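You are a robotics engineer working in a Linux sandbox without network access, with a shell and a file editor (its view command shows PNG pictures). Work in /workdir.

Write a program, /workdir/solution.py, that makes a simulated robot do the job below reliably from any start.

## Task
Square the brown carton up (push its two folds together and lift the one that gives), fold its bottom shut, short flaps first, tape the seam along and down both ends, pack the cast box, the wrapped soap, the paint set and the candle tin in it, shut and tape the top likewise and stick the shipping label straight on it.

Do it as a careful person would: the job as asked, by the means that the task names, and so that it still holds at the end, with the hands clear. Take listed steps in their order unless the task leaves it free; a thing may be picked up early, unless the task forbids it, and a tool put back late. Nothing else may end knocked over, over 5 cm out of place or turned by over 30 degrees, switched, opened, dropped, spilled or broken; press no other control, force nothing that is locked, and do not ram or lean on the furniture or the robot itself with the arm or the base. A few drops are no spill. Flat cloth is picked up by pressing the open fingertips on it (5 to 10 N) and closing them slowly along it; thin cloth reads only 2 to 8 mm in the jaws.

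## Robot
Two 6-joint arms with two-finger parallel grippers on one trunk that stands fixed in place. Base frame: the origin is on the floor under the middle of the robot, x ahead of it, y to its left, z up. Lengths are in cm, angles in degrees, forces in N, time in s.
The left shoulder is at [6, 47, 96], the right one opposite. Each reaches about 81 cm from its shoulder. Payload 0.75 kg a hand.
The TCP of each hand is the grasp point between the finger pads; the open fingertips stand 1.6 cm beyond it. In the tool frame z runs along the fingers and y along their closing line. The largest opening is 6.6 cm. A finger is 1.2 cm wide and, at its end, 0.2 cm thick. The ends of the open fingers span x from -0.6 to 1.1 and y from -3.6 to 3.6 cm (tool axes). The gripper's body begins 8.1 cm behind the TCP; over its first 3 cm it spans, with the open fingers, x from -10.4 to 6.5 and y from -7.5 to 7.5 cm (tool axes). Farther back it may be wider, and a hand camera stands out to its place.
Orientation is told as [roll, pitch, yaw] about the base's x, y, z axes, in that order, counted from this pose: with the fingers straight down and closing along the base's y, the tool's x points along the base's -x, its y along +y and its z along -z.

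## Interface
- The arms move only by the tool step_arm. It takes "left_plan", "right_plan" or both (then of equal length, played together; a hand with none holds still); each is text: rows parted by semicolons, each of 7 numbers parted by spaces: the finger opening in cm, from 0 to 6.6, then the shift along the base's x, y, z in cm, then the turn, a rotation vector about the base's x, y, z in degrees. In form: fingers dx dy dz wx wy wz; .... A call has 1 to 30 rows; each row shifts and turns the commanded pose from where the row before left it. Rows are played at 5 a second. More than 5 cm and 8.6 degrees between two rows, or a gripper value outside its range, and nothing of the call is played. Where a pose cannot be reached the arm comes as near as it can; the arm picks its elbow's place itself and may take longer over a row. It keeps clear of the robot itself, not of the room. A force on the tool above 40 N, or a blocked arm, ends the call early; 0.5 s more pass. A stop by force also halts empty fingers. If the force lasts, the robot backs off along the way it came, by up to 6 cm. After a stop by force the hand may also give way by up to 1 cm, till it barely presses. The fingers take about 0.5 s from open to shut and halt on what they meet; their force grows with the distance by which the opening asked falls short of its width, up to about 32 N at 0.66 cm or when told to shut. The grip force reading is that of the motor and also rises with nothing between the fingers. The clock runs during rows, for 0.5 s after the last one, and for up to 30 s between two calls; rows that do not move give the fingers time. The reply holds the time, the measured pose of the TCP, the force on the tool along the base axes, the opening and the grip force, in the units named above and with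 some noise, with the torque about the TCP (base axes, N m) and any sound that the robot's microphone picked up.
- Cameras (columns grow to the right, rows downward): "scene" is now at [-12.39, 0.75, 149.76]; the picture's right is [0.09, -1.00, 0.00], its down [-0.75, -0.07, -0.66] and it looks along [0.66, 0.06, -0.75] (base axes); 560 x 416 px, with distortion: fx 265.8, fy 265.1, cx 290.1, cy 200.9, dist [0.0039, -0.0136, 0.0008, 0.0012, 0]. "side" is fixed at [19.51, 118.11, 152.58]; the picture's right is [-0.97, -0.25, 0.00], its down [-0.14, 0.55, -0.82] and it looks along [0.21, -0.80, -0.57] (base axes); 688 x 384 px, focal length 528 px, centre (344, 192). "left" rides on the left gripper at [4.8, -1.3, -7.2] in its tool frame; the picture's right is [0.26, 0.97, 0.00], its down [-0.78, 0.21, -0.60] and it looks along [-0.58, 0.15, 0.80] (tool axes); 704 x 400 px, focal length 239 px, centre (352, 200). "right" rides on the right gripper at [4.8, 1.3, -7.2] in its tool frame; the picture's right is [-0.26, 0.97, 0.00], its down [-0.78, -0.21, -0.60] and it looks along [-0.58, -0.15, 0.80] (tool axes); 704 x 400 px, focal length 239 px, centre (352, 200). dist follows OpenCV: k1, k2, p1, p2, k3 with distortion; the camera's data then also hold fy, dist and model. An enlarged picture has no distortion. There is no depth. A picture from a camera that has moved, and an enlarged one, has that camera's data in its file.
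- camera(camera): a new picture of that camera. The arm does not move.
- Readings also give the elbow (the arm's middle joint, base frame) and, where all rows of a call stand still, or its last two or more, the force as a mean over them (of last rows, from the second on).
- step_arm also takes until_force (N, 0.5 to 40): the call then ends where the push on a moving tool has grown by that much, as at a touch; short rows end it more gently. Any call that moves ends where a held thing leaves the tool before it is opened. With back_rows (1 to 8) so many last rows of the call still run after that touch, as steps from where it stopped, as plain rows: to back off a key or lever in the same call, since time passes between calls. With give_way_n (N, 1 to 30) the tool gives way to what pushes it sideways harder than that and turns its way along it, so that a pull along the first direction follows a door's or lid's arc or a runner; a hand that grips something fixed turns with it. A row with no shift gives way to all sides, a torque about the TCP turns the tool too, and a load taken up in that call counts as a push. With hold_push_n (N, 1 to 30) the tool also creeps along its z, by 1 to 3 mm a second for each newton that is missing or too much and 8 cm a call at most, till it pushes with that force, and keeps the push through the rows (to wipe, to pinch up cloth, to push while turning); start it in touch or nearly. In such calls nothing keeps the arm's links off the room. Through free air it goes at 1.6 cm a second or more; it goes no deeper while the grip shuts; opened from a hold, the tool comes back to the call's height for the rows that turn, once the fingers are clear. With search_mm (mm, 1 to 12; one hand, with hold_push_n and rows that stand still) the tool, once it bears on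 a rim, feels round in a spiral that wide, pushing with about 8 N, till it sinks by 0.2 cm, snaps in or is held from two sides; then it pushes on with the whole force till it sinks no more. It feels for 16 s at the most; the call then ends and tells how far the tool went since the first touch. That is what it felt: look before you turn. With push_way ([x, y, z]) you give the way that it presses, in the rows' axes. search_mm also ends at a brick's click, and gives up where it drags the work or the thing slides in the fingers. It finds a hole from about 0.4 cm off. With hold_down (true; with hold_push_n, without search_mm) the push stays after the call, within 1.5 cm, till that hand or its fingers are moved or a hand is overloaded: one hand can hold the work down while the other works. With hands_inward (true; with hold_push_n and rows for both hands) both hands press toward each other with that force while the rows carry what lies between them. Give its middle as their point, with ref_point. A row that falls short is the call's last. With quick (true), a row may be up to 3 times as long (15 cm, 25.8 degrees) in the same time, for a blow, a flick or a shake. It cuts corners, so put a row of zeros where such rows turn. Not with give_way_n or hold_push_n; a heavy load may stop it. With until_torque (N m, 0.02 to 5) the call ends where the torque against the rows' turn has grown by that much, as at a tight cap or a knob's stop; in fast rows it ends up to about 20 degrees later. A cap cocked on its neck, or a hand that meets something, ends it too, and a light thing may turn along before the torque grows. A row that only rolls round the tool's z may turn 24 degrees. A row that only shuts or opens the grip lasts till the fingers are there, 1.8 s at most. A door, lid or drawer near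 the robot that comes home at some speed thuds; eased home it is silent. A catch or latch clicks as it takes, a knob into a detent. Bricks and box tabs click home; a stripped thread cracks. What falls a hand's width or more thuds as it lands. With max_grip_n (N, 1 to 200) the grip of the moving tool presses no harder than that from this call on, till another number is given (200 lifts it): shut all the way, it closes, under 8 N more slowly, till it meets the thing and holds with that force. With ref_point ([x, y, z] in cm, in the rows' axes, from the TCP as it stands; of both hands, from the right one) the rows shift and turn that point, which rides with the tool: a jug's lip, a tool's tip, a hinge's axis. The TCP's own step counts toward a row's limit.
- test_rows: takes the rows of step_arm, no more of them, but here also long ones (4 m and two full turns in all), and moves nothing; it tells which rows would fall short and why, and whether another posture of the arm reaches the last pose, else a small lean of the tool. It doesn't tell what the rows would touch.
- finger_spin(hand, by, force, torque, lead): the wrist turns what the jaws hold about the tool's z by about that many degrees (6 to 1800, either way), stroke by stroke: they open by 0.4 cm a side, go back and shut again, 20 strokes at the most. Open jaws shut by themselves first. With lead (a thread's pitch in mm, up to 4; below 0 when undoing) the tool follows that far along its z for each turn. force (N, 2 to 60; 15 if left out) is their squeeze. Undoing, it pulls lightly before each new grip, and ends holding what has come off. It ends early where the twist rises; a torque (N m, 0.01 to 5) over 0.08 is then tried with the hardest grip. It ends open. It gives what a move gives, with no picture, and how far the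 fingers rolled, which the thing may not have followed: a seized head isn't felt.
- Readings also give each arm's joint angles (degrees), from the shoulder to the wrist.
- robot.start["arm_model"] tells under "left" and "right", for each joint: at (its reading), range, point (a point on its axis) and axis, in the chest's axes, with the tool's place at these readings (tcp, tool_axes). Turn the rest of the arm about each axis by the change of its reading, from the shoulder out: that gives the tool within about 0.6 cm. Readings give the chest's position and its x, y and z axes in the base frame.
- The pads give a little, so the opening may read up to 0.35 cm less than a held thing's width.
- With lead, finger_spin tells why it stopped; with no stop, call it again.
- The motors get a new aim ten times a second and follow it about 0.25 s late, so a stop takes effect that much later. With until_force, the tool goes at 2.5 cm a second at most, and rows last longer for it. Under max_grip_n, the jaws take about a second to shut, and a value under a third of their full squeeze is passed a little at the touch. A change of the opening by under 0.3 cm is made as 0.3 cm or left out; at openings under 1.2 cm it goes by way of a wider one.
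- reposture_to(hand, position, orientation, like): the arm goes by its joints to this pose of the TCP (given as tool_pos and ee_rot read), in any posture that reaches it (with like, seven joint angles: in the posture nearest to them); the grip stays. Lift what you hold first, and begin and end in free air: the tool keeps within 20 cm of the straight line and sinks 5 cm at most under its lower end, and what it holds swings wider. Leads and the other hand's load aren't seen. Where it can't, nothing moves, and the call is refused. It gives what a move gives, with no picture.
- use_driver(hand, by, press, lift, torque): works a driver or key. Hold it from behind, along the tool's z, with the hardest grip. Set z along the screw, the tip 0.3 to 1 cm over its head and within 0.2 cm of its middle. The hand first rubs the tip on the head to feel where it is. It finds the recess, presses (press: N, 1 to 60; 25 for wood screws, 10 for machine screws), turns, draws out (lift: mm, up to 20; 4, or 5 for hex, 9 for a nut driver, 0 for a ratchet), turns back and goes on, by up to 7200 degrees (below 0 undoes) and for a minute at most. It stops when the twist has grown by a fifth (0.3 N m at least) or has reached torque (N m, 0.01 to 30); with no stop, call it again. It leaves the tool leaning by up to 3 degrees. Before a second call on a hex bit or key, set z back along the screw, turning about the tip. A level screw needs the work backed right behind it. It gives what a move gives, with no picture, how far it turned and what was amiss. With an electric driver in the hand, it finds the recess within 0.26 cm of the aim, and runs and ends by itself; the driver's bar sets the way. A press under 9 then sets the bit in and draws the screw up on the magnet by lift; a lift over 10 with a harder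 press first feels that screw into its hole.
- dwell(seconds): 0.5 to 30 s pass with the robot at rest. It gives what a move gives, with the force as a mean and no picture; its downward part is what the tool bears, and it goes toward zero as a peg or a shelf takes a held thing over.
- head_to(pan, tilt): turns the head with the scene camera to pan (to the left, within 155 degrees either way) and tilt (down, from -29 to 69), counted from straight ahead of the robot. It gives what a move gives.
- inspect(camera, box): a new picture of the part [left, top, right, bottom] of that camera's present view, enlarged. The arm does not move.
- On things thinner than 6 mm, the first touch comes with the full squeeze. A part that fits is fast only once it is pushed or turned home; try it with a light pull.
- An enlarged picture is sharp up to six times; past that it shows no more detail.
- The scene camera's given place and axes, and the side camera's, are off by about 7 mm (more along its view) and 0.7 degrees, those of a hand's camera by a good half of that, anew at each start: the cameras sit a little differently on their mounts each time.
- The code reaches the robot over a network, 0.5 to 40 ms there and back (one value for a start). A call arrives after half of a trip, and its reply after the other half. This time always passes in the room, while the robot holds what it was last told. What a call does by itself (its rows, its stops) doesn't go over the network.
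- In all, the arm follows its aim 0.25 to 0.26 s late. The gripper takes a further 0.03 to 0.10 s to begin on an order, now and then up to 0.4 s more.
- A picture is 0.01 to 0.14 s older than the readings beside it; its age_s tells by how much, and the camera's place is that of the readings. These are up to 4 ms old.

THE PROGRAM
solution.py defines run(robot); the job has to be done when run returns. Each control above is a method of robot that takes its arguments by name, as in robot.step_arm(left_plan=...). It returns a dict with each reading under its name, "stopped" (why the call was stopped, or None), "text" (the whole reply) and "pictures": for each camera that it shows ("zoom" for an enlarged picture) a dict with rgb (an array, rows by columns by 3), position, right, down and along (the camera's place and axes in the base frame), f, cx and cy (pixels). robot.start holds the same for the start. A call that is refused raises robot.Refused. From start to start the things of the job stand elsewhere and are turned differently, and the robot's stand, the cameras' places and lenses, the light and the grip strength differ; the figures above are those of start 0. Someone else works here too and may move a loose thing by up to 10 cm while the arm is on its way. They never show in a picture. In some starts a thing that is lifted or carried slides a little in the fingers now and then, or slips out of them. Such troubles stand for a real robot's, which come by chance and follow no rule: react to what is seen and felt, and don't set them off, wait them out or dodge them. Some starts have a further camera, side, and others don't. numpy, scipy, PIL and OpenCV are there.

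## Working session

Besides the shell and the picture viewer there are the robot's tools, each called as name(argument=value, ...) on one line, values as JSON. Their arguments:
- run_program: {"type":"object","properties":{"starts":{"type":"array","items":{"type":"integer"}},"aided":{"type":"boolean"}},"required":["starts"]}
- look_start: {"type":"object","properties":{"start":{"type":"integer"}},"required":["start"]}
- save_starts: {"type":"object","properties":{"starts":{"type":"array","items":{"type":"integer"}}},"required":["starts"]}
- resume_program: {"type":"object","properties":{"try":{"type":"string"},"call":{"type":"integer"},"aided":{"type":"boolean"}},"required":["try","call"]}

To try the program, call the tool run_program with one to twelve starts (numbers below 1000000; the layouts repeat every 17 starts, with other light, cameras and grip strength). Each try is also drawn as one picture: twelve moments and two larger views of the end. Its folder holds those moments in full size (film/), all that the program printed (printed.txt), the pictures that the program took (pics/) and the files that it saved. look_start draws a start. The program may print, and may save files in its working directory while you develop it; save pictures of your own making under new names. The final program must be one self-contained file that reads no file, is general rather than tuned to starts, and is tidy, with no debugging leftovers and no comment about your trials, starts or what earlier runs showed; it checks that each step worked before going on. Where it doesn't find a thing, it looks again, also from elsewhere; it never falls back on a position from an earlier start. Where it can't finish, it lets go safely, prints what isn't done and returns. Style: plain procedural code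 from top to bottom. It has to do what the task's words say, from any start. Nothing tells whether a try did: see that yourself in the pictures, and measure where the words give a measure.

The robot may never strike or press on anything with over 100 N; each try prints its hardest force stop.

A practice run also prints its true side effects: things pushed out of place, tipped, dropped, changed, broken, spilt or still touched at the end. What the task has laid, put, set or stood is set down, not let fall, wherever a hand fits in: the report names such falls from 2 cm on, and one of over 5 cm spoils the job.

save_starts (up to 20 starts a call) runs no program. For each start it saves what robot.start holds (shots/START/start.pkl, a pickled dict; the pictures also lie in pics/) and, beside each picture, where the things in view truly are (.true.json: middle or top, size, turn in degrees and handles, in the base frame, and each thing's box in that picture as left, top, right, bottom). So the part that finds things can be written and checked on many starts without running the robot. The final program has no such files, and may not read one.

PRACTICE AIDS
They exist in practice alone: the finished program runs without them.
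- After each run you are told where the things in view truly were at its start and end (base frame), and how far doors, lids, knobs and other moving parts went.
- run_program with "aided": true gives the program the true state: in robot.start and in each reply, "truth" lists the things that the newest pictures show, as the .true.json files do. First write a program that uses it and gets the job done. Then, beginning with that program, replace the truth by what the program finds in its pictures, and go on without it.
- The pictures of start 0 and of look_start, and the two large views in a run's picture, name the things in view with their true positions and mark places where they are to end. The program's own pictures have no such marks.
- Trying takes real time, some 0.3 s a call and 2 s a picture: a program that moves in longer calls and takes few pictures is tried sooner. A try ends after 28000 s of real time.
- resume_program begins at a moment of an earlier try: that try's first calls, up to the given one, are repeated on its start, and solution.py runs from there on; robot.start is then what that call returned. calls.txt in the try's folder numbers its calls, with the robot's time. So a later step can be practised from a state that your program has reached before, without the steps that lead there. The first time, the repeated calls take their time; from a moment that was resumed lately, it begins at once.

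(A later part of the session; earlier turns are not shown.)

```bash
cd /workdir && cat dev/src/10_base.py dev/src/20_camera.py
```

```text
"""Squares, closes, tapes, packs and labels a carton with two arms and the head camera."""
from types import SimpleNamespace

import cv2
import numpy as np
from scipy.optimize import least_squares
from scipy.spatial.transform import Rotation

HANDS = ("left", "right")
SIDE = {"left": 1, "right": -1}
UP = np.array([0.0, 0.0, 1.0])
TABLE = 74.0
OPEN = 6.6

S = SimpleNamespace()  # all that the program has been told or has found out


class Trouble(Exception):
    """A step that cannot be finished."""


class Snag(Trouble):
    """The tape gun has caught on something."""


# ---------------------------------------------------------------- geometry
def turn(vector):
    return Rotation.from_rotvec(np.radians(vector)).as_matrix()


def turn_of(R):
    return np.degrees(Rotation.from_matrix(R).as_rotvec())


def cos_sin(angle):
    return np.cos(np.radians(angle)), np.sin(np.radians(angle))


def rx(angle):
    c, s = cos_sin(angle)
    return np.array([[1, 0, 0], [0, c, -s], [0, s, c]])


def ry(angle):
    c, s = cos_sin(angle)
    return np.array([[c, 0, s], [0, 1, 0], [-s, 0, c]])


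def rz(angle):
    c, s = cos_sin(angle)
    return np.array([[c, -s, 0], [s, c, 0], [0, 0, 1]])


def wrap(angle, period=360):
    return (angle + period / 2) % period - period / 2


def spot(place, u, v, z):
    """The point at height z, u along and v across a place (x, y, heading)."""
    return np.array([place[0], place[1], 0]) + rz(place[2]) @ (u, v, z)


def lean(heading, dip, roll=0):
    """Hand axes: fingers toward a heading, dip degrees under level; at roll 0 the hand camera is below."""
    return rz(heading) @ ry(dip + 90) @ rz(roll)


def shifted(pose, by):
    return pose[0] + np.asarray(by, float), pose[1]


def raised(poses, cm):
    return {h: shifted(pose, cm * UP) for h, pose in poses.items()}


def backed(pose, cm):
    return shifted(pose, -cm * pose[1][:, 2])


# ---------------------------------------------------------------- the arms (a pose is fingertip, hand axes)
SHOULDER = {"left": np.array([6.0, 47, 96]), "right": np.array([6.0, -47, 96])}
UPPER_ARM, FOREARM = np.array([5.955, 0, 30.0]), 30.0
TCP_TO_TIP = np.array([0.25, 0, 1.6])
WRIST_TO_TIP = TCP_TO_TIP + (0, 0, 19.98)
LOWEST = np.array([-175, -104, 0, -175, 10, -175])
HIGHEST = np.array([175, 70, 166, 175, 126, 175])
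PLAY = np.array([0.2, 0.82, 0.5, 0, 0, 0])  # how far each joint trails its aim
PARKED = {h: (np.array([27, 56 * SIDE[h], 104.0]), lean(0, 90)) for h in HANDS}


def forward(h, q):
    s = -SIDE[h]
    R = rz(s * q[0]) @ ry(q[1])
    elbow = SHOULDER[h] + R @ UPPER_ARM
    R = R @ ry(q[2])
    wrist = elbow + R[:, 2] * FOREARM
    R = R @ rz(s * q[3]) @ ry(q[4]) @ rz(s * q[5])
    return wrist + R @ WRIST_TO_TIP, R


def inverse(h, pose):
    """Joint angles for a pose; one that is too far gives the stretched arm."""
    s, upper = -SIDE[h], np.linalg.norm(UPPER_ARM)
    w = pose[0] - pose[1] @ WRIST_TO_TIP - SHOULDER[h]
    bend = np.arccos(np.clip((w @ w - upper**2 - FOREARM**2) / (2 * upper * FOREARM), -1, 1))
    slant = np.arctan2(UPPER_ARM[0], UPPER_ARM[2])
    rise = np.arctan2(np.hypot(w[0], w[1]), w[2]) - np.arctan2(FOREARM * np.sin(bend), upper + FOREARM * np.cos(bend))
    q1, q2, q3 = np.degrees([np.arctan2(w[1], w[0]), rise - slant, bend + slant])
    M = (rz(q1) @ ry(q2 + q3)).T @ pose[1]
    q4, q5, q6 = np.degrees([np.arctan2(M[1, 2], M[0, 2]), np.arccos(np.clip(M[2, 2], -1, 1)),
                             np.arctan2(M[2, 1], -M[2, 0])])
    return np.array([s * q1, q2, q3, s * q4, q5, s * q6])


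def reach(h, pose):
    """Degrees that the joint nearest to its end has left in a pose; a cm that is left to stretch counts as four."""
    q = inverse(h, pose) - S.zero[h]
    stretch = np.linalg.norm(pose[0] - pose[1] @ WRIST_TO_TIP - SHOULDER[h])
    return min((q - LOWEST).min(), (HIGHEST - q).min(), 4 * (60.1 - stretch))


def read_joints(h):
    roll, pitch, yaw = S.reply[h + "_ee_rot"]
    R = rz(yaw) @ ry(pitch) @ rx(roll) @ ry(180)
    return inverse(h, (np.array(S.reply[h + "_tool_pos"]) + R @ TCP_TO_TIP, R))


def where(h):
    return forward(h, read_joints(h) + S.zero[h])


def opening(h):
    return S.reply[h + "_width"]


def behind(h):
    """From the commanded fingertip to the true one."""
    return where(h)[0] - S.goal[h][0]


def ask(control, **arguments):
    reply = getattr(S.robot, control)(**arguments)
    if "left_tool_pos" in reply:
        S.reply = {name: value for name, value in reply.items() if name != "pictures"}
    S.heard += "".join(line for line in reply["text"].splitlines() if line.startswith("heard"))
    return reply


def anchor(h):
    """Count the next rows from where the hand has come to rest."""
    S.goal[h] = where(h)
    S.aim[h] = forward(h, read_joints(h) + S.lag[h])


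def rows_for(h, path):
    rows, q = [], inverse(h, S.goal[h])
    for pose in path:
        before, q = q, inverse(h, pose)
        S.lag[h] = np.clip(S.lag[h] + np.clip(8 * (q - before), -PLAY, PLAY), -PLAY, PLAY)
        (p0, R0), (p1, R1) = S.aim[h], forward(h, q - S.zero[h] + S.lag[h])
        step = (p1 - R1 @ TCP_TO_TIP) - (p0 - R0 @ TCP_TO_TIP)
        rows.append(" ".join("%.3f" % v for v in (S.width[h], *step, *turn_of(R1 @ R0.T))))
        S.goal[h], S.aim[h] = pose, (p1, R1)
    return "; ".join(rows)


def play(paths, **options):
    """Play one pose a row for each hand; tells whether all rows ran."""
    count = max(len(path) for path in paths.values())
    paths = {h: path + [path[-1]] * (count - len(path)) for h, path in paths.items()}
    for part in np.array_split(np.arange(count), -(-count // 30)):
        plans = {h + "_plan": rows_for(h, [paths[h][i] for i in part]) for h in paths}
        reply = ask("step_arm", **plans, **options)
        if reply["stopped"] or "out of reach" in reply["text"]:
            for h in paths:
                S.lag[h] = np.zeros(6)
                anchor(h)
            return False
    return True


def press(left=None, right=None, cm=0.8, degrees=5, **options):
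    """Straight lines through poses, counted from the last command, so that a push is kept."""
    stops = {h: [v] if isinstance(v, tuple) else v for h, v in zip(HANDS, (left, right)) if v is not None}
    last, paths = {h: S.goal[h] for h in stops}, {h: [] for h in stops}
    for i in range(max(len(v) for v in stops.values())):
        ahead = {h: v[min(i, len(v) - 1)] for h, v in stops.items()}
        legs = {h: (ahead[h][0] - last[h][0], turn_of(ahead[h][1] @ last[h][1].T)) for h in stops}
        count = int(max(max(np.linalg.norm(d) / cm, np.linalg.norm(w) / degrees) for d, w in legs.values()) + 0.99)
        for h, (d, w) in legs.items():
            paths[h] += [(last[h][0] + d * t, turn(w * t) @ last[h][1]) for t in np.linspace(0, 1, max(count, 1) + 1)[1:]]
        last = ahead
    return play(paths, **options)


def move(left=None, right=None, cm=2.5, **options):
    """Straight lines through free air."""
    for h, stops in zip(HANDS, (left, right)):
        if stops is not None:
            anchor(h)
    return press(left, right, cm=cm, degrees=6, **options)


def arrive(**poses):
    """Move to poses and correct what is left."""
    for _ in range(3):
        move(**poses, cm=1.5)
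        if max(np.linalg.norm(where(h)[0] - pose[0]) for h, pose in poses.items()) < 0.45:
            return True
    return False


def lift(cm, *hands):
    return press(**{h: shifted(S.goal[h], cm * UP) for h in hands}, cm=2)


def back_off(ways):
    return move(**{h: shifted(where(h), way) for h, way in ways.items()})


def jaws(force=200, **widths):
    S.width.update(widths)
    return play({h: [S.goal[h]] * 2 for h in widths}, max_grip_n=force)


def per_hand(steps):
    """A list of {hand: pose} as {hand: list of poses}."""
    return {h: [step[h] for step in steps] for h in steps[0]}


# ---------------------------------------------------------------- keeping clear
def grid(xs, ys, zs):
    return np.array([(x, y, z) for x in xs for y in ys for z in zs], float)


HAND_BODY = np.vstack([grid((-2, 2), (-7.5, -4, 0, 4, 7.5), (-8.6, -11)), grid((4, 6.5), (-2, 2), (-9.7, -13)),
                       grid((-6.5, -9, -11.5), (-2.2, 2.2), (-11, -15)), grid((-3, 3), (-3, 3), (-16, -21, -25))])
ROOM = {"table": ((40, 0, 0), 200, 200, TABLE), "deck": ((-12.5, 0, 0), 30, 62, 83.0),
        "mast": ((-22, 0, 0), 5, 5, 150.0)}  # each a block: place, half length, half width, top


def hand_points(pose, width, load=()):
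    fingers = [(x * (0.4 + 0.33 * d), y * (width / 2 + 0.2 + 0.3 * d), -d)
               for d in (0, 2.5, 5, 7.5) for x in (-1, 1) for y in (-1, 1)]
    return pose[0] + np.vstack([fingers, HAND_BODY, *load]) @ pose[1].T


def clearance(points, blocks):
    gaps = [99.0]
    for place, half_length, half_width, top in blocks:
        local = np.abs((points - spot(place, 0, 0, 0)) @ rz(place[2]))
        gaps.append(np.max([local[:, 0] - half_length, local[:, 1] - half_width, points[:, 2] - top], axis=0).min())
    return min(gaps)


def apart(a, b):
    return np.linalg.norm(a[:, None] - b[None], axis=2).min()


def joint_path(h, poses):
    path = []
    for a, b in zip(poses, poses[1:]):
        qa, qb = inverse(h, a), inverse(h, b)
        fine = [forward(h, qa + (qb - qa) * t) for t in np.linspace(0, 1, 13)]
        size = max(max(np.linalg.norm(p[0] - o[0]) / 3.6, np.linalg.norm(turn_of(p[1] @ o[1].T)) / 7)
                   for o, p in zip(fine, fine[1:]))
        count = int(max(12 * size, np.abs(qb - qa).max() / 9)) + 1
        path += [forward(h, qa + (qb - qa) * t) for t in np.linspace(0, 1, count + 1)[1:]]
    return path


def route(h, goal, others):
    """The first of some ways to a pose that keeps clear of all things and of the other hand's points."""
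    def room(pose):
        points = hand_points(pose, max(S.width[h], opening(h)), S.load[h])
        return min(clearance(points, S.blocks.values()), apart(points, others) - 2.5)

    start, best = where(h), (-99, None)
    enough = min(2.5, room(start) - 0.3, room(goal) - 0.3)
    out = np.array([-0.4, SIDE[h], 0.6])
    detours = [(0 * UP, 0 * UP)] + [(a * d, b * d) for d in (5 * UP, 10 * UP, 8 * out, 16 * UP, 15 * out)
                                    for a, b in ((1, 0), (0, 1), (1, 1))]
    for middle in ([], [PARKED[h]]):
        for first, last in detours:
            poses = [start] + [shifted(start, first)] * bool(first.any()) + middle
            poses += [shifted(goal, last)] * bool(last.any()) + [goal]
            if all(reach(h, pose) > 8 for pose in poses[1:-1]):
                path = joint_path(h, poses)
                gap = min(room(pose) for pose in path)
                if gap >= enough:
                    return path
                best = max(best, (gap, path), key=lambda pair: pair[0])
    if best[0] < min(0, enough - 1):
        raise Trouble("the %s hand finds no free way" % h)
    return best[1]


def travel(**goals):
    """Bring the hands to poses by free ways, together where they cannot meet."""
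    def points(h, pose):
        return hand_points(pose, S.width[h], S.load[h])

    paths = {}
    for h, other in (HANDS, HANDS[::-1]):
        if h in goals:
            anchor(h)
            paths[h] = route(h, goals[h], points(other, goals.get(other) or where(other)))
    turns = [paths]
    if len(paths) == 2:
        count = max(len(path) for path in paths.values())
        both = {h: path + [path[-1]] * (count - len(path)) for h, path in paths.items()}
        if min(apart(points("left", a), points("right", b)) for a, b in zip(*both.values())) < 4:
            turns = [{"right": route("right", PARKED["right"], points("left", where("left")))},
                     {"left": paths["left"]}, {"right": joint_path("right", [PARKED["right"], goals["right"]])}]
    for part in turns:
        if not play(part):
            return False
    return True


def park(*hands):
    return travel(**{h: PARKED[h] for h in hands or HANDS if h not in S.busy})


def put_back(h):
    """Set what a hand holds down where it was taken."""
    hold, height = S.taken_from[h]
    travel(**{h: shifted(hold, height * UP)})
    press(**{h: hold}, cm=1.6)
    jaws(**{h: OPEN})
    S.load[h] = []
    move(**{h: shifted(hold, 9 * UP)})


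# ---------------------------------------------------------------- the head camera
def corrected(picture, error=None):
    """The picture with its camera's place and axes as they truly are."""
    error = S.camera_error if error is None else error
    axes = turn(error[3:]) @ np.column_stack([picture["right"], picture["down"], picture["along"]])
    return dict(picture, eye=picture["position"] + error[:3], axes=axes)


def project(picture, points):
    local = (np.atleast_2d(points) - picture["eye"]) @ picture["axes"]
    return local[:, :2] / local[:, 2:] * picture["f"] + (picture["cx"], picture["cy"])


def on_level(picture, pixels, z):
    flat = (np.atleast_2d(pixels) - (picture["cx"], picture["cy"])) / picture["f"]
    rays = np.column_stack([flat, np.ones(len(flat))]) @ picture["axes"].T
    return picture["eye"] + rays * ((z - picture["eye"][2]) / rays[:, 2:])


def zoom(point, radius):
    """An enlarged picture that shows radius cm above and below a point."""
    view = corrected(S.view)
    rows, columns = S.view_size
    u, v = project(view, point)[0]
    high = min(view["f"] * radius / ((point - view["eye"]) @ view["axes"][:, 2]), rows / 2 - 1)
    wide = high * columns / rows
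    u, v = np.clip(u, wide, columns - wide), np.clip(v, high, rows - high)
    box = [int(u - wide), int(v - high), int(u + wide), int(v + high)]
    return corrected(ask("inspect", camera="scene", box=box)["pictures"]["zoom"])


def aim_head(pan, tilt):
    ask("head_to", pan=pan, tilt=tilt)
    picture = ask("camera", camera="scene")["pictures"]["scene"]
    S.view_size = picture["rgb"].shape[:2]
    S.view = {name: value for name, value in picture.items() if name != "rgb"}


def begin(robot):
    S.robot, S.heard, S.places, S.taken, S.busy = robot, "", {}, set(), set()
    S.flaps = dict(hinge=BOTTOM_UP, short=0, left=0, right=0)
    S.reply = {name: value for name, value in robot.start.items() if name != "pictures"}
    S.zero, S.lag = ({h: np.zeros(6) for h in HANDS} for _ in range(2))
    S.goal, S.aim, S.taken_from, S.doubts = {}, {}, {}, []
    S.width, S.load = {h: OPEN for h in HANDS}, {h: [] for h in HANDS}
    S.camera_error, S.table_tone = np.zeros(6), np.array([-0.08, -0.18, 5.25])
    S.blocks = dict(ROOM, unknown=((40, 0, 0), 200, 200, TABLE + 8), behind=((83, 0, 0), 20, 100, 125.0))
    for h in HANDS:
        anchor(h)
    aim_head(0, 42)
```

```bash
cd /workdir && cat dev/src/40_see.py dev/src/50_plan.py
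```

```text
# ---------------------------------------------------------------- finding things
COLOURS = {  # logarithms of red to green, blue to green and brightness, each against those of the table top
    "table": [(0, 0, 0), (-0.02, -0.05, -0.4), (-0.03, -0.08, -0.8)],
    "white": [(0.09, 0.15, 0.3), (0.05, 0.13, 0.05), (0.11, 0.04, -0.3)],
    "pink": [(0.13, 0.22, 0.05), (0.27, 0.2, 0.1), (0.43, 0.17, -0.4)],
    "yellow": [(0.12, -0.39, 0.2), (0.06, -0.25, 0.05), (0.23, -0.69, -0.6)],
    "green": [(-0.27, -0.24, -0.5), (-0.2, -0.15, -0.1)],
    "brown": [(0.34, -0.17, 0), (0.16, -0.15, 0), (0.33, -0.24, -0.6), (0.35, -0.25, -1.2)],
    "orange": [(0.43, -0.48, -0.6), (0.38, -0.45, -0.1), (0.65, -0.4, -0.5)],
    "red": [(0.85, 0, -0.9), (1.05, 0, -0.7), (0.7, 0.05, -0.5)],
    "dark": [(0.08, 0.08, -1.0), (0.07, 0.17, -0.7), (0.12, 0.1, -1.6), (0.22, -0.15, -2.0)]}
MISTAKEN = {"pink": "white", "yellow": "brown", "orange": "yellow", "brown": "orange"}  # what glare makes of a colour


def cuboid(length, width, bottom, top, u=0, v=0):
    return grid((u - length / 2, u + length / 2), (v - width / 2, v + width / 2), (bottom, top))


def drum(radius, bottom, top, u=0, v=0):
    return np.array([(u + radius * np.cos(a), v + radius * np.sin(a), z)
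                     for a in np.arange(24) * np.pi / 12 for z in (bottom, top)])


GOODS = {"wrapped soap": (7.8, 5.2, 2.6), "paint set": (9.2, 3.4, 3.2), "cast box": (8.4, 5.4, 3.0),
         "candle tin": (5.4, 5.4, 3.7)}
SHAPES = {  # a shape is a list of convex parts, each with its colour
    name: [(colour, cuboid(*GOODS[name][:2], z, TABLE + GOODS[name][2])) for z in (TABLE, TABLE + GOODS[name][2])]
    for name, colour in (("wrapped soap", "pink"), ("paint set", "yellow"), ("cast box", "white"))}
SHAPES["candle tin"] = [("white", drum(2.25, 77.7, 77.7)), ("green", drum(2.7, TABLE, 77.7))]
SHAPES["feeder"] = [("white", cuboid(11.4, 7.6, 81.5, 81.5, u=-2.6)), ("dark", cuboid(11.6, 11.8, TABLE, 81.4))]
SHAPES["tape gun"] = [("red", drum(3.7, 79.5, 79.5, 3.8, 0.75)), ("orange", drum(5.45, 74.4, 79.3, 3.8, 0.75)),
                      ("red", cuboid(13, 2.1, 75.3, 78.5, -8.8, -1.72))]
FOOTPRINTS = {name: [(0, 0, *size)] for name, size in GOODS.items()}  # u, v, length, width, height
FOOTPRINTS["feeder"] = [(0, 0, 12, 11.8, 7.5), (-6, 0, 4.6, 7.6, 7.5)]
FOOTPRINTS["tape gun"] = [(3.8, 0.75, 10.4, 10.4, 5.8), (-8.8, -1.72, 13, 2.4, 4.6), (11.5, -3.5, 7.6, 5.6, 5.6)]
CUBE = cuboid(6, 6, -3, 3)


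def view(point, radius):
    """An enlarged picture with its colours named; what the robot itself hides has no name."""
    picture = zoom(np.array(point, float), radius)
    image = np.log(cv2.GaussianBlur(picture["rgb"].astype(np.float32), (0, 0), 1) + 8)
    tones = np.dstack([image[..., 0] - image[..., 1], image[..., 2] - image[..., 1], image[..., 1]])
    greenish = tones[(tones[..., 1] < -0.08) & (tones[..., 2] > 4.4)]
    if len(greenish) > 1000:
        greenish = greenish[greenish[:, 0] < np.percentile(greenish[:, 0], 10) + 0.05]
        if np.median(greenish[:, 0]) < 0.03:
            S.table_tone = np.median(greenish, axis=0)
    names, samples = zip(*[(i, tone) for i, kind in enumerate(COLOURS.values()) for tone in kind])
    weights = np.float32([1, 1, 0.22])
    gaps = [((tones - np.float32(S.table_tone + tone)) * weights) ** 2 @ ONES for tone in samples]
    picture["colours"] = np.array(names, np.uint8)[np.argmin(gaps, axis=0)]
    picture["bare"] = cv2.morphologyEx(np.uint8(picture["colours"] == 0) & (tones[..., 2] > S.table_tone[2] - 0.6),
                                       cv2.MORPH_OPEN, np.ones((5, 5)))
    picture["slopes"] = slopes(picture)
    hide(picture, grid((-5, 17.9), (-65, 65), (83,)))
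    for h in HANDS:
        points = hand_points(where(h), opening(h))
        forearm = np.vstack([backed(where(h), 21)[0] + CUBE, S.reply[h + "_elbow"] + CUBE])
        for part in (points[:16][0::2], points[:16][1::2], points[16:], forearm):
            hide(picture, part)
    return picture


def outline(picture, points):
    return cv2.convexHull(np.float32(project(picture, points)))[:, 0]


def hide(picture, points):
    cv2.fillConvexPoly(picture["colours"], np.int32(outline(picture, points)), 255)


def placed(points, place):
    return points @ rz(place[2]).T + (place[0], place[1], 0)


def pixels_at(picture, points, places):
    """Where points of a shape appear for each of many places: two tables, of columns and of rows."""
    u, v, z = points.T
    terms = np.column_stack([*cos_sin(places[:, 2]), places[:, :2], np.ones(len(places))]).astype(np.float32)
    local = [terms @ np.float32([a[0] * u + a[1] * v, a[1] * u - a[0] * v, a[0] + 0 * u, a[1] + 0 * u,
                                 a[2] * z - a @ picture["eye"]]) for a in picture["axes"].T]
    return [local[i] / local[2] * np.float32(picture["f"]) + np.float32(picture[c]) for i, c in enumerate(("cx", "cy"))]


def inner_points(picture, shape, place):
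    """For each part, points in it that no earlier part of another colour covers."""
    parts = []
    for i, (colour, corners) in enumerate(shape):
        points = np.random.default_rng(0).dirichlet(np.full(len(corners), 1.2 / len(corners)), 80) @ corners
        points += 0.06 * (corners.mean(axis=0) - points)
        for other, cover in shape[:i]:
            if other != colour:
                points = points[depth_in(picture, placed(cover, place), placed(points, place)) < 0]
        parts.append((colour, points))
    return parts


def rim_points(picture, shape, place):
    """Points just inside and just outside a brown shape's outline."""
    points, ways = edge_points(picture, shape, place, inner=False)
    points, ways = placed(points[::3], place), ways[::3]
    pixels, scale = project(picture, points), picture["f"] / np.linalg.norm(points[0] - picture["eye"])
    parts = []
    for colour, side in (("brown", -1), (None, 1)):
        rim = np.vstack([on_level(picture, pixels + ways * scale * side * cm, points[:, 2:]) for cm in (0.5, 1.6)])
        depth = np.max([depth_in(picture, placed(corners, place), rim) for _, corners in shape], axis=0)
        parts.append((colour, (rim[-side * depth > 0.4 * scale] - spot(place, 0, 0, 0)) @ rz(place[2])))
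    return parts


def depth_in(picture, corners, points):
    """How many pixels deep points appear inside the outline of a part."""
    hull = outline(picture, corners)
    return np.array([cv2.pointPolygonTest(hull, tuple(pixel), True) for pixel in project(picture, points)])


def colour_fit(picture, parts, places):
    """For each place, the share of a shape's points with the right colour; hidden ones count a little."""
    shares = []
    for colour, points in parts:
        seen = cv2.remap(picture["colours"], *pixels_at(picture, points, places), cv2.INTER_NEAREST, borderValue=255)
        worth = np.full(256, 0.4, np.float32)
        worth[:len(COLOURS)] = [name != "brown" if colour is None else (name == colour) + 0.5 * (name == MISTAKEN.get(colour))
                                for name in COLOURS]
        shares.append(worth[seen].mean(axis=1))
    return np.mean(shares, axis=0)


def edge_points(picture, shape, place, inner=True):
    """Points along the outlines of a shape's parts, with the way across the outline in the picture."""
    points, ways = [], []
    for i, (_, corners) in enumerate(shape):
        pixels = project(picture, placed(corners, place))
        hull = cv2.convexHull(np.float32(pixels), returnPoints=False)[:, 0]
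        for a, b in zip(hull, np.roll(hull, -1)):
            along = pixels[b] - pixels[a]
            count = int(np.linalg.norm(along) / 5) + 1
            line = np.linspace(corners[a], corners[b], 2 * count + 1)[1::2]
            for _, other in [] if inner else shape[:i] + shape[i + 1:]:
                line = line[depth_in(picture, placed(other, place), placed(line, place)) < 1] if len(line) else line
            points += list(line)
            ways += [np.array([along[1], -along[0]]) / (np.linalg.norm(along) + 1e-6)] * len(line)
    return np.array(points), np.float32(ways)


def edge_fit(picture, points, ways, places):
    """For each place, how sharply the picture changes across these outline points."""
    pixels = pixels_at(picture, points, places)
    right, down = (cv2.remap(slope, *pixels, cv2.INTER_LINEAR) for slope in picture["slopes"])
    slope = right * ways[:, :1] + down * ways[:, 1:]
    tint = slope - (slope @ ONES)[..., None] / 3
    shown = cv2.remap(picture["colours"], *pixels, cv2.INTER_NEAREST, borderValue=255) != 255
    return np.where(shown, np.tanh(4 * np.sqrt(slope**2 @ ONES) + 12 * np.sqrt(tint**2 @ ONES)), 0.2).mean(axis=1)


def around(place, cm, step, degrees, turn_step):
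    shifts, turns = np.arange(-cm, cm + 0.001, step), np.arange(-degrees, degrees + 0.001, turn_step)
    return np.stack(np.meshgrid(shifts, shifts, turns), axis=-1).reshape(-1, 3) + place


def best_of(places, fit):
    return places[np.argmax(np.concatenate([fit(part) for part in np.array_split(places, len(places) // 4000 + 1)]))]


def locate(picture, shape, near, cm, degrees):
    """The place, within so many cm and degrees of one, at which a shape fits the picture, and how well (0 to 1)."""
    place, inner = np.array(near, float), shape[0][0] != "brown"
    size = np.ptp(np.vstack([corners for _, corners in shape])[:, :2], axis=0).max()
    samples, stride = (inner_points, 12) if inner else (rim_points, 5)
    for span in ((cm, max(1, cm / 14), degrees, min(stride, degrees / 2) + 1e-6), (1.5, 0.5, min(stride, degrees), stride / 4)):
        parts = samples(picture, shape, place)
        place = best_of(around(place, *span), lambda places: colour_fit(picture, parts, places))
    twist = min(70 / size, degrees / 2)
    for step, count in ((0.2, 5), (0.06, 3)):
        points, ways = edge_points(picture, shape, place, inner)
        place = best_of(around(place, step * count, step, step * count * twist, step * twist + 1e-6),
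                        lambda places: edge_fit(picture, points, ways, places) + 0.5 * colour_fit(picture, parts, places))
    return place, colour_fit(picture, samples(picture, shape, place), place[None])[0]


def look_over_table():
    """Find the near edge of the table and the foot of the leaflet's board."""
    picture = view((50, -8, TABLE), 36)
    xs = np.arange(20, 90, 0.5)
    ys = np.arange(-50, 30, 0.5)
    pixels = pixels_at(picture, grid((0,), ys, (TABLE,)), grid(xs, (0,), (0,)))
    bare = cv2.remap(picture["bare"], *pixels, cv2.INTER_NEAREST).mean(axis=1)
    board = np.isin(cv2.remap(picture["colours"], *pixels, cv2.INTER_NEAREST), (1, 2))
    edge = xs[np.argmax(bare > 0.08)]
    row = np.argmax((board.mean(axis=1) > 0.3) & (xs > edge + 30) | (xs == xs[-1]))
    foot, middle = xs[row] - 1, np.median(ys[board[row:row + 4].any(axis=0)]) if board[row].any() else 0
    for i, top in enumerate((80, 86, 92, 101)):
        S.blocks["leaflet", i] = ((foot + 20 + 3.8 * i, middle, 0), 20, 25, top)
    S.table_x = (edge if edge > 24 else 18, foot)
    log('table', S.table_x, middle, D.truth.get('leaflet', {}).get('centre'))  #dev


def note(name, place):
    S.places[name] = place
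    for i, (u, v, length, width, height) in enumerate(FOOTPRINTS[name]):
        S.blocks[name, i] = ((*spot(place, u, v, 0)[:2], place[2]), length / 2, width / 2, TABLE + height)


def forget(name):
    S.places.pop(name, None)
    S.blocks = {key: block for key, block in S.blocks.items() if key[0] != name}


LYING = {"feeder": (1, 0, 60), "tape gun": (-1, 30, 60), "paint set": (-1, 0, 90), "candle tin": (1, 0, 0),
         "wrapped soap": (1, 0, 90), "cast box": (1, 0, 90)}  # side of the table, usual heading and its range


def survey(side):
    """Find all that lies on one side of the table; tells what is missing."""
    middle, missing = np.mean(S.table_x), []
    picture = view((middle + 1, 30 * side - 6, TABLE + 2), 27)
    table = cv2.convexHull(cv2.findNonZero(picture["bare"]))
    for name, (on_side, heading, degrees) in LYING.items():
        if on_side == side and name not in S.taken:
            if name == "cast box":
                picture["colours"][cv2.fillConvexPoly(0 * picture["bare"], table, 1) == 0] = 255
                hide(picture, grid((S.table_x[1], 95), (-60, 60), (TABLE,)))
            place, fit = locate(picture, SHAPES[name], (middle, 30 * side - 6, heading), 30, degrees)
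            log('  saw', name, place, round(float(fit), 2), true_error(name, place))  #dev
            if fit < 0.55:
                missing.append(name)
                continue
            note(name, place)
            for _, corners in SHAPES[name]:
                hide(picture, placed(corners, place))
    return missing


def survey_again(side):
    """Survey a side, and where something is missing once more with the hands parked."""
    missing = survey(side)
    if missing:
        park()
        missing = survey(side)
    if set(missing) - set(S.places):
        raise Trouble("I do not find the " + ", ".join(missing))


def look_again(name):
    """Find a thing anew, first near its last place."""
    before = S.places[name]
    for cm, degrees in ((2, 8), (12, 40)):
        picture = view(spot(before, 0, 0, TABLE + 2), cm + (7 if name in GOODS else 15))
        place, fit = locate(picture, SHAPES[name], before, cm, min(degrees, LYING[name][2]))
        log('  again', name, place, true_error(name, place), '%.2f' % fit)  #dev
        if fit > 0.6:
            note(name, place)
            return
    park()
    survey_again(LYING[name][0])


def come_to(name, poses_at):
    """Bring a hand to a pose at a thing and look again from there, as it may have been moved meanwhile."""
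    for _ in range(3):
        before = S.places[name]
        travel(**poses_at(before))
        look_again(name)
        if not moved(S.places[name], before):
            return


# ---------------------------------------------------------------- choosing where to work
def slack(steps, least=-99, **widths):
    """The least room (cm) that hands in these steps, each {hand: pose}, leave to things and to the ends of reach."""
    blocks, room = [block for key, block in S.blocks.items() if key not in ("table", "carton")], 99
    for step in steps:
        for h, pose in step.items():
            room = min(room, reach(h, pose) / 4)
            if room > least:
                room = min(room, clearance(hand_points(pose, widths.get(h, OPEN), S.load[h]), blocks))
            if room <= least:
                return room
    return room


def floor_room(points, places):
    """The least room (cm) around points of the carton in these places."""
    blocks = [block for key, block in S.blocks.items() if key not in ("table", "carton", "deck")]
    points = np.vstack([placed(points, place) for place in places])
    high = points[points[:, 2] > TABLE + 2]
    return min(clearance(points, blocks), clearance(high, [ROOM["deck"]]) - 1 if len(high) else 99)


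def sheet(length, width, zs, v=0):
    return grid(np.linspace(-length / 2, length / 2, 9), v + np.linspace(-width / 2, width / 2, int(width / 2.6) + 2), zs)


def choose(options, room_of, enough=2.0):
    """Of (cost, option) pairs the cheapest one with enough room, or else a cheap one with much."""
    best, best_worth = None, -99
    for cost, option in sorted(options, key=lambda pair: pair[0]):
        if enough - cost <= best_worth:
            break
        worth = min(room_of(option, best_worth + cost), enough) - cost
        if worth > best_worth:
            best, best_worth, room = option, worth, worth + cost
    log('  chose', best, 'room %.1f' % room)  #dev
    return best, room


def least_of(least, *rooms):
    """The least value of some functions, but no more of them called than it takes to fall under a bound."""
    room = 99
    for measure in rooms:
        room = min(room, measure())
        if room <= least:
            break
    return room


def places_near(place, headings):
    """Places all over the middle of the table, with a cost for the way there."""
    spots = grid(np.arange(S.table_x[0] + 9, min(S.table_x[1] - 8, 52), 1.5), np.arange(-24, 14, 1.5), headings)
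    return [(0.03 * np.hypot(*(p - place)[:2]) + 0.004 * abs(p[2] - place[2]), p) for p in spots]
```

```bash
cd /workdir && cat dev/src/60_square.py
```

```text
# ---------------------------------------------------------------- squaring the carton up
HALF_LENGTH, HALF_WIDTH, FLAP = 11.1, 7.65, 7.4
FLAT = sheet(24.4, 37.2, (TABLE + 0.5,), v=-7.5)
TUBE = sheet(24.4, 22.6, (TABLE + 0.5, TABLE + 8))
OVERHANG = np.array([(u, side * (11.3 + d), TABLE + d) for u in np.linspace(-12, 12, 7) for d in (2, 4, 7) for side in (1, -1)])


def across(place, v):
    return np.r_[spot(place, 0, v, 0)[:2], place[2]]


def tube_shape(angle):
    """The lying carton, its side walls risen by an angle."""
    c, s = cos_sin(angle)
    return [("brown", np.vstack([cuboid(24.4, 22.3, TABLE, TABLE), cuboid(24.4, 22.3, *[TABLE + 0.3 + 15.1 * s] * 2, v=-15 * c)]))]


def see_tube(near, cm, degrees):
    """Find the lying carton; tells the angle at which its side walls stand."""
    picture = view(spot(near, 0, -5, TABLE + 5), 19 + cm)
    fits = []
    for angle in (2, *range(10, 50, 4), *range(50, 99, 8)):
        place, fit = locate(picture, tube_shape(angle), near, cm, degrees)
        sharpness = edge_fit(picture, *edge_points(picture, tube_shape(angle), place, False), place[None])[0]
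        fits.append((fit + sharpness, fit, angle, place))
    _, fit, angle, place = max(fits, key=lambda found: found[0])
    log('  tube', angle, true_error('flat carton', place), '%.2f' % fit, flaps())  #dev
    if fit < 0.75:
        raise Trouble("I do not find the carton")
    c, s = cos_sin(angle)
    S.carton, S.blocks["carton"] = place, (across(place, -7.5 * c), 12.3, 11.3 + 7.5 * c, TABLE + 1 + 15.1 * s)
    return angle


def at_left_fold(place, u, dip=68, gap=0):
    return spot(place, u, 11.4 + gap, TABLE + 0.6 * cos_sin(dip)[0]), lean(min(place[2] - 90, -92), dip)


def under_right_fold(place, angle, gap=0):
    c, s = cos_sin(angle)
    radius = np.interp(angle, (0, 20), (14.4, 13.9))
    return (spot(place, 0, -11.3 - radius * c - 1.6 * gap, TABLE + 0.25 + radius * s),
            lean(place[2] + 90, np.interp(angle, (30, 75), (60, 47))))


def astride_right_fold(place, angle, gap=0):
    """One finger behind the upper edge of the side wall; the other comes down on the upper wall."""
    c, s = cos_sin(angle)
    radius, dip = np.interp(angle, (55, 80), (15.4, 14.5)), np.interp(angle, (35, 60), (55, 74))
    R = lean(place[2] + 90, dip, 90)
    v = -11.3 - radius * c + 1.85 / np.tan(np.radians(max(dip, angle))) - 2.6 * gap
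    return spot(place, 0, v, TABLE - 1.45 + radius * s) + R[:, 1] * OPEN / 2, R


def side_flaps(place, dip, tipped, out=0):
    """The hands on the tube's two near side flaps, with the tube tipped up about its far edge."""
    c, s = cos_sin(tipped)
    return {h: backed((spot(place, 12.2 - 22.6 * c + 11.3 * s, HALF_LENGTH * SIDE[h], TABLE + 22.6 * s + 11.3 * c),
                       lean(place[2], dip)), out) for h in HANDS}


def to_side_flaps(place):
    return [raised(side_flaps(place, 32, 0, out), up) for out, up in ((4.5, 2.5), (3.5, 0.3), (0, 0))]


def dragging(place, h):
    return {h: (spot(place, 0, -7.5 + 3 * SIDE[h], TABLE + 0.6), lean(place[2] + 45 * SIDE[h], 90))}


def plan_squaring(risen, right_hand, may_drag):
    """Where to drag the flat carton, where to steer it while its walls rise, and where along its fold the left hand goes."""
    def room_of(option, least):
        flat, tube, u = option
        return least_of(least, lambda: flat[0] - S.table_x[0] - 7, lambda: floor_room(TUBE, [tube]) + 0.5,
                        lambda: 2 * floor_room(FLAT, np.linspace(S.carton, flat, 5)[2:]) + 1 if flat is not S.carton else 9,
                        lambda: floor_room(OVERHANG, [tube]) + 1,
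                        lambda: slack([{"left": at_left_fold(flat, u, gap=1), "right": right_hand(flat, risen, 1)},
                                       {"left": at_left_fold(tube, u, 41), "right": astride_right_fold(tube, 136)},
                                       {"left": at_left_fold(tube, u, 54), "right": astride_right_fold(tube, 28, 1)}], least, left=0),
                        lambda: slack(to_side_flaps(across(tube, 6)), least),
                        lambda: max(slack([dragging(p, h) for p in (S.carton, flat)]) for h in HANDS) + 1)

    flats = [(0, S.carton)] + [(cost + 0.6, place) for cost, place in places_near(S.carton, (S.carton[2],))
                               if may_drag and np.hypot(*(place - S.carton)[:2]) > 2]
    steers = [(0.015 * abs(slide) + 0.008 * abs(by) + 0.03 * abs(u - 1), slide, by, u) for slide in (0, 3, 6, 9, 12)
              for by in {0, round(5 - S.carton[2])} for u in (1, -2, 3)]
    return choose([(cost + more, (flat, across(flat, -slide) + (0, 0, by), u)) for cost, flat in flats
                   for more, slide, by, u in steers], room_of, 1.2)[0]


def drag_flat_carton(place):
    h = max(HANDS, key=lambda h: slack([dragging(p, h) for p in (S.carton, place)]))
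    start, end = dragging(S.carton, h)[h], dragging(place, h)[h]
    way = (end[0] - start[0]) / np.linalg.norm(end[0] - start[0])
    S.width[h] = OPEN
    if travel(**{h: shifted(start, 5 * UP)}) and move(**{h: shifted(start, 1.5 * UP)}) and press(**{h: start}, cm=0.5):
        st('on', h)  #dev
        press(**{h: shifted(end, 0.5 * way)}, cm=1, hold_push_n=10)
    st('dragged', h)  #dev
    lift(4, h)


def walls_have_risen(place):
    """With the right fold lifted, tells whether the upper wall has come up with it on the left."""
    picture = view(spot(place, 6, -4, TABLE + 10), 12)
    fit = colour_fit(picture, [("brown", grid((9, 10.5), (-7, -5, -3, -1), (TABLE + 12.3,)))], place[None])[0]
    log('  risen? %.2f' % fit, flaps())  #dev
    return fit > 0.6


def raise_walls(place, tube, u, risen, right_hand):
    """Push the folds together and take the right one up till the side walls stand; the left hand must end low."""
    dip = 41 if slack([{"left": at_left_fold(place, u, 41, 1)}], left=0) > 0.5 else 68
    start = {"left": shifted(at_left_fold(place, u, dip, 1), -0.3 * UP), "right": right_hand(place, risen, 1)}
    S.width.update(left=0, right=OPEN)
    if not (travel(**raised(start, 6)) and move(**raised(start, 1)) and press(**start, cm=0.35)):
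        return False
    st('down')  #dev
    table = {h: np.clip(1.3 * behind(h)[2] + 0.1, 0, 0.9) * UP for h in HANDS}
    leftward, squeeze, top = rz(place[2])[:, 1], 0, max(risen, 56)

    def hands(at, left_dip, angle):
        inward = squeeze * max(0, 1 - angle / 56) * leftward
        return {"left": shifted(at_left_fold(at, u, left_dip), table["left"] - 0.3 * UP - inward),
                "right": shifted(right_hand(at, angle), table["right"] * (angle < 10) + inward)}

    press(*[shifted(start[h], table[h]) for h in HANDS])
    for _ in range(3):
        press(**hands(place, dip, risen), cm=0.5)
        st('in')  #dev
        lack = 0.8 - (behind("left") - behind("right")) @ leftward
        if risen or lack < 0.2:
            break
        squeeze += min(0.7 * lack, 0.4)
    arc = [hands(place, dip, angle) for angle in np.linspace(risen, top, 9)]
    if not press(**per_hand(arc), cm=1.1, degrees=4):
        return False
    if not (risen or walls_have_risen(place)):
        press(**per_hand(arc[:0:-1] + [raised(start, 1)]), cm=1.1, degrees=4)
        return False
    rest = [hands(at, dip, top) for at in np.linspace(place, tube, 4)] + [hands(tube, 41, a) for a in (62, 70, 78, 86, 94)]
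    return press(**per_hand(rest), cm=1.1, degrees=4) and np.linalg.norm(behind("right")) < 2.4


def fold_walls_over(tube):
    """Fold the side walls as far as they go, as they spring back by half a right angle; tells where the tube is left."""
    def room_of(place, least):
        return least_of(least, lambda: floor_room(OVERHANG, [place]) + 1, lambda: floor_room(TUBE, [place]) + 0.5,
                        lambda: slack([{"right": astride_right_fold(place, 136)}] + to_side_flaps(place), least) - 0.5)

    press(left=[shifted(backed(S.goal["left"], cm), up * UP) for cm, up in ((3, 0.5), (9, 3), (18, 16))], cm=2.2)
    st('left', 'right')  #dev
    if press(right=[astride_right_fold(tube, angle) for angle in range(96, 137, 5)], cm=1):
        st('136', 'right')  #dev
        tube = choose([(0.03 * abs(tube[1] + v + 4), across(tube, v)) for v in range(0, 13, 2)], room_of, 1.2)[0]
        press(right=shifted(astride_right_fold(tube, 136), 0.3 * UP), cm=0.8)
        ask("dwell", seconds=9)
        press(right=[shifted(astride_right_fold(tube, angle), up * UP) for angle, up in
                     ((130, 0.8), (120, 1), (110, 1), (100, 1.2), (92, 1.4), (88, 3))], cm=1.3)
    return tube


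def square_up():
    near, cm, degrees, drags = (np.mean(S.table_x) - 4, -3, 10), 18, 40, 0
    for _ in range(9):
        angle = see_tube(near, cm, degrees)
        if angle > 70:
            return
        risen, right_hand = (angle, astride_right_fold) if angle > 16 else (0, under_right_fold)
        near, tube, u = plan_squaring(risen, right_hand, angle < 8 and drags < 2)
        if near is not S.carton:
            drag_flat_carton(near)
            drags += 1
        else:
            standing = raise_walls(near, tube, u, risen, right_hand)
            st('risen', *HANDS)  #dev
            if standing and risen:
                tube = fold_walls_over(tube)
            elif where("right")[0][2] > TABLE + 10:
                press(right=[shifted(right_hand(tube, a, (90 - a) / 60), 0.5 * UP) for a in range(84, 23, -10)], cm=1.5)
            near, S.blocks["carton"] = tube, (across(tube, -4), 12.3, 17, TABLE + 15.6)
        back_off({h: rz(near[2]) @ (0, 2 * SIDE[h], 4) for h in HANDS if where(h)[0][2] < 92})
        park()
        cm, degrees = 13, 30
    raise Trouble("the carton does not square up")


def standing_up(place, dip, count):
    """The tube turns with the hands in the air, comes down on an edge and is tipped the rest of the way."""
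    end, tipped = np.r_[spot(place, -19.85, 0, 0)[:2], place[2]], dip - 26
    aloft = [raised(side_flaps(S.carton + (end - S.carton) * t, 32 + (dip - 32) * t, tipped * t), min(2.2, 12 * t))
             for t in np.linspace(0, 1, count + 1)[1:]]
    return aloft + [side_flaps(end, dip, angle) for angle in np.linspace(tipped, 90, count // 5 + 1)]


def plan_standing():
    def room_of(option, least):
        place, dip = option
        return least_of(least, lambda: place[0] - S.table_x[0] - 8.5, lambda: slack(standing_up(place, dip, 5)[::-1], least),
                        lambda: floor_room(STANDING, [place + (0, 0, 90)]) - 0.5, lambda: slack([pinching(place + (0, 0, 90))]))

    return choose([(cost + 0.03 * (112 - dip), (place, dip)) for cost, place in places_near(S.carton, (0, 10, 20, 30))
                   for dip in (112, 104, 96)], room_of, 1.5)[0]


def stand_on_end():
    """Take the tube by two flaps and stand it up, the bottom end on top."""
    for _ in range(3):
        place, dip = plan_standing()
        S.width.update(left=4.5, right=4.5)
        way = to_side_flaps(S.carton)
        if travel(**way[0]) and move(**per_hand(way[1:]), cm=1.5):
            jaws(force=14, left=0, right=0)
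            st('gripped')  #dev
            if min(opening(h) for h in HANDS) > 0.12:
                break
        jaws(left=4.5, right=4.5)
        move(**way[0])
        park()
        see_tube(S.carton, 13, 30)
    else:
        raise Trouble("I cannot take hold of the carton")
    way = standing_up(place, dip, 20)
    press(**per_hand(way[:20]), cm=1.6, degrees=4.8)
    st('aloft')  #dev
    press(**per_hand(way[20:]), cm=0.6)
    st('stood')  #dev
    jaws(left=3.5, right=3.5)
    move(**{h: (S.goal[h][0] + 6 * UP, lean(place[2], dip - 15)) for h in HANDS})
    note_carton(place + (0, 0, 90))
    see_carton()
```

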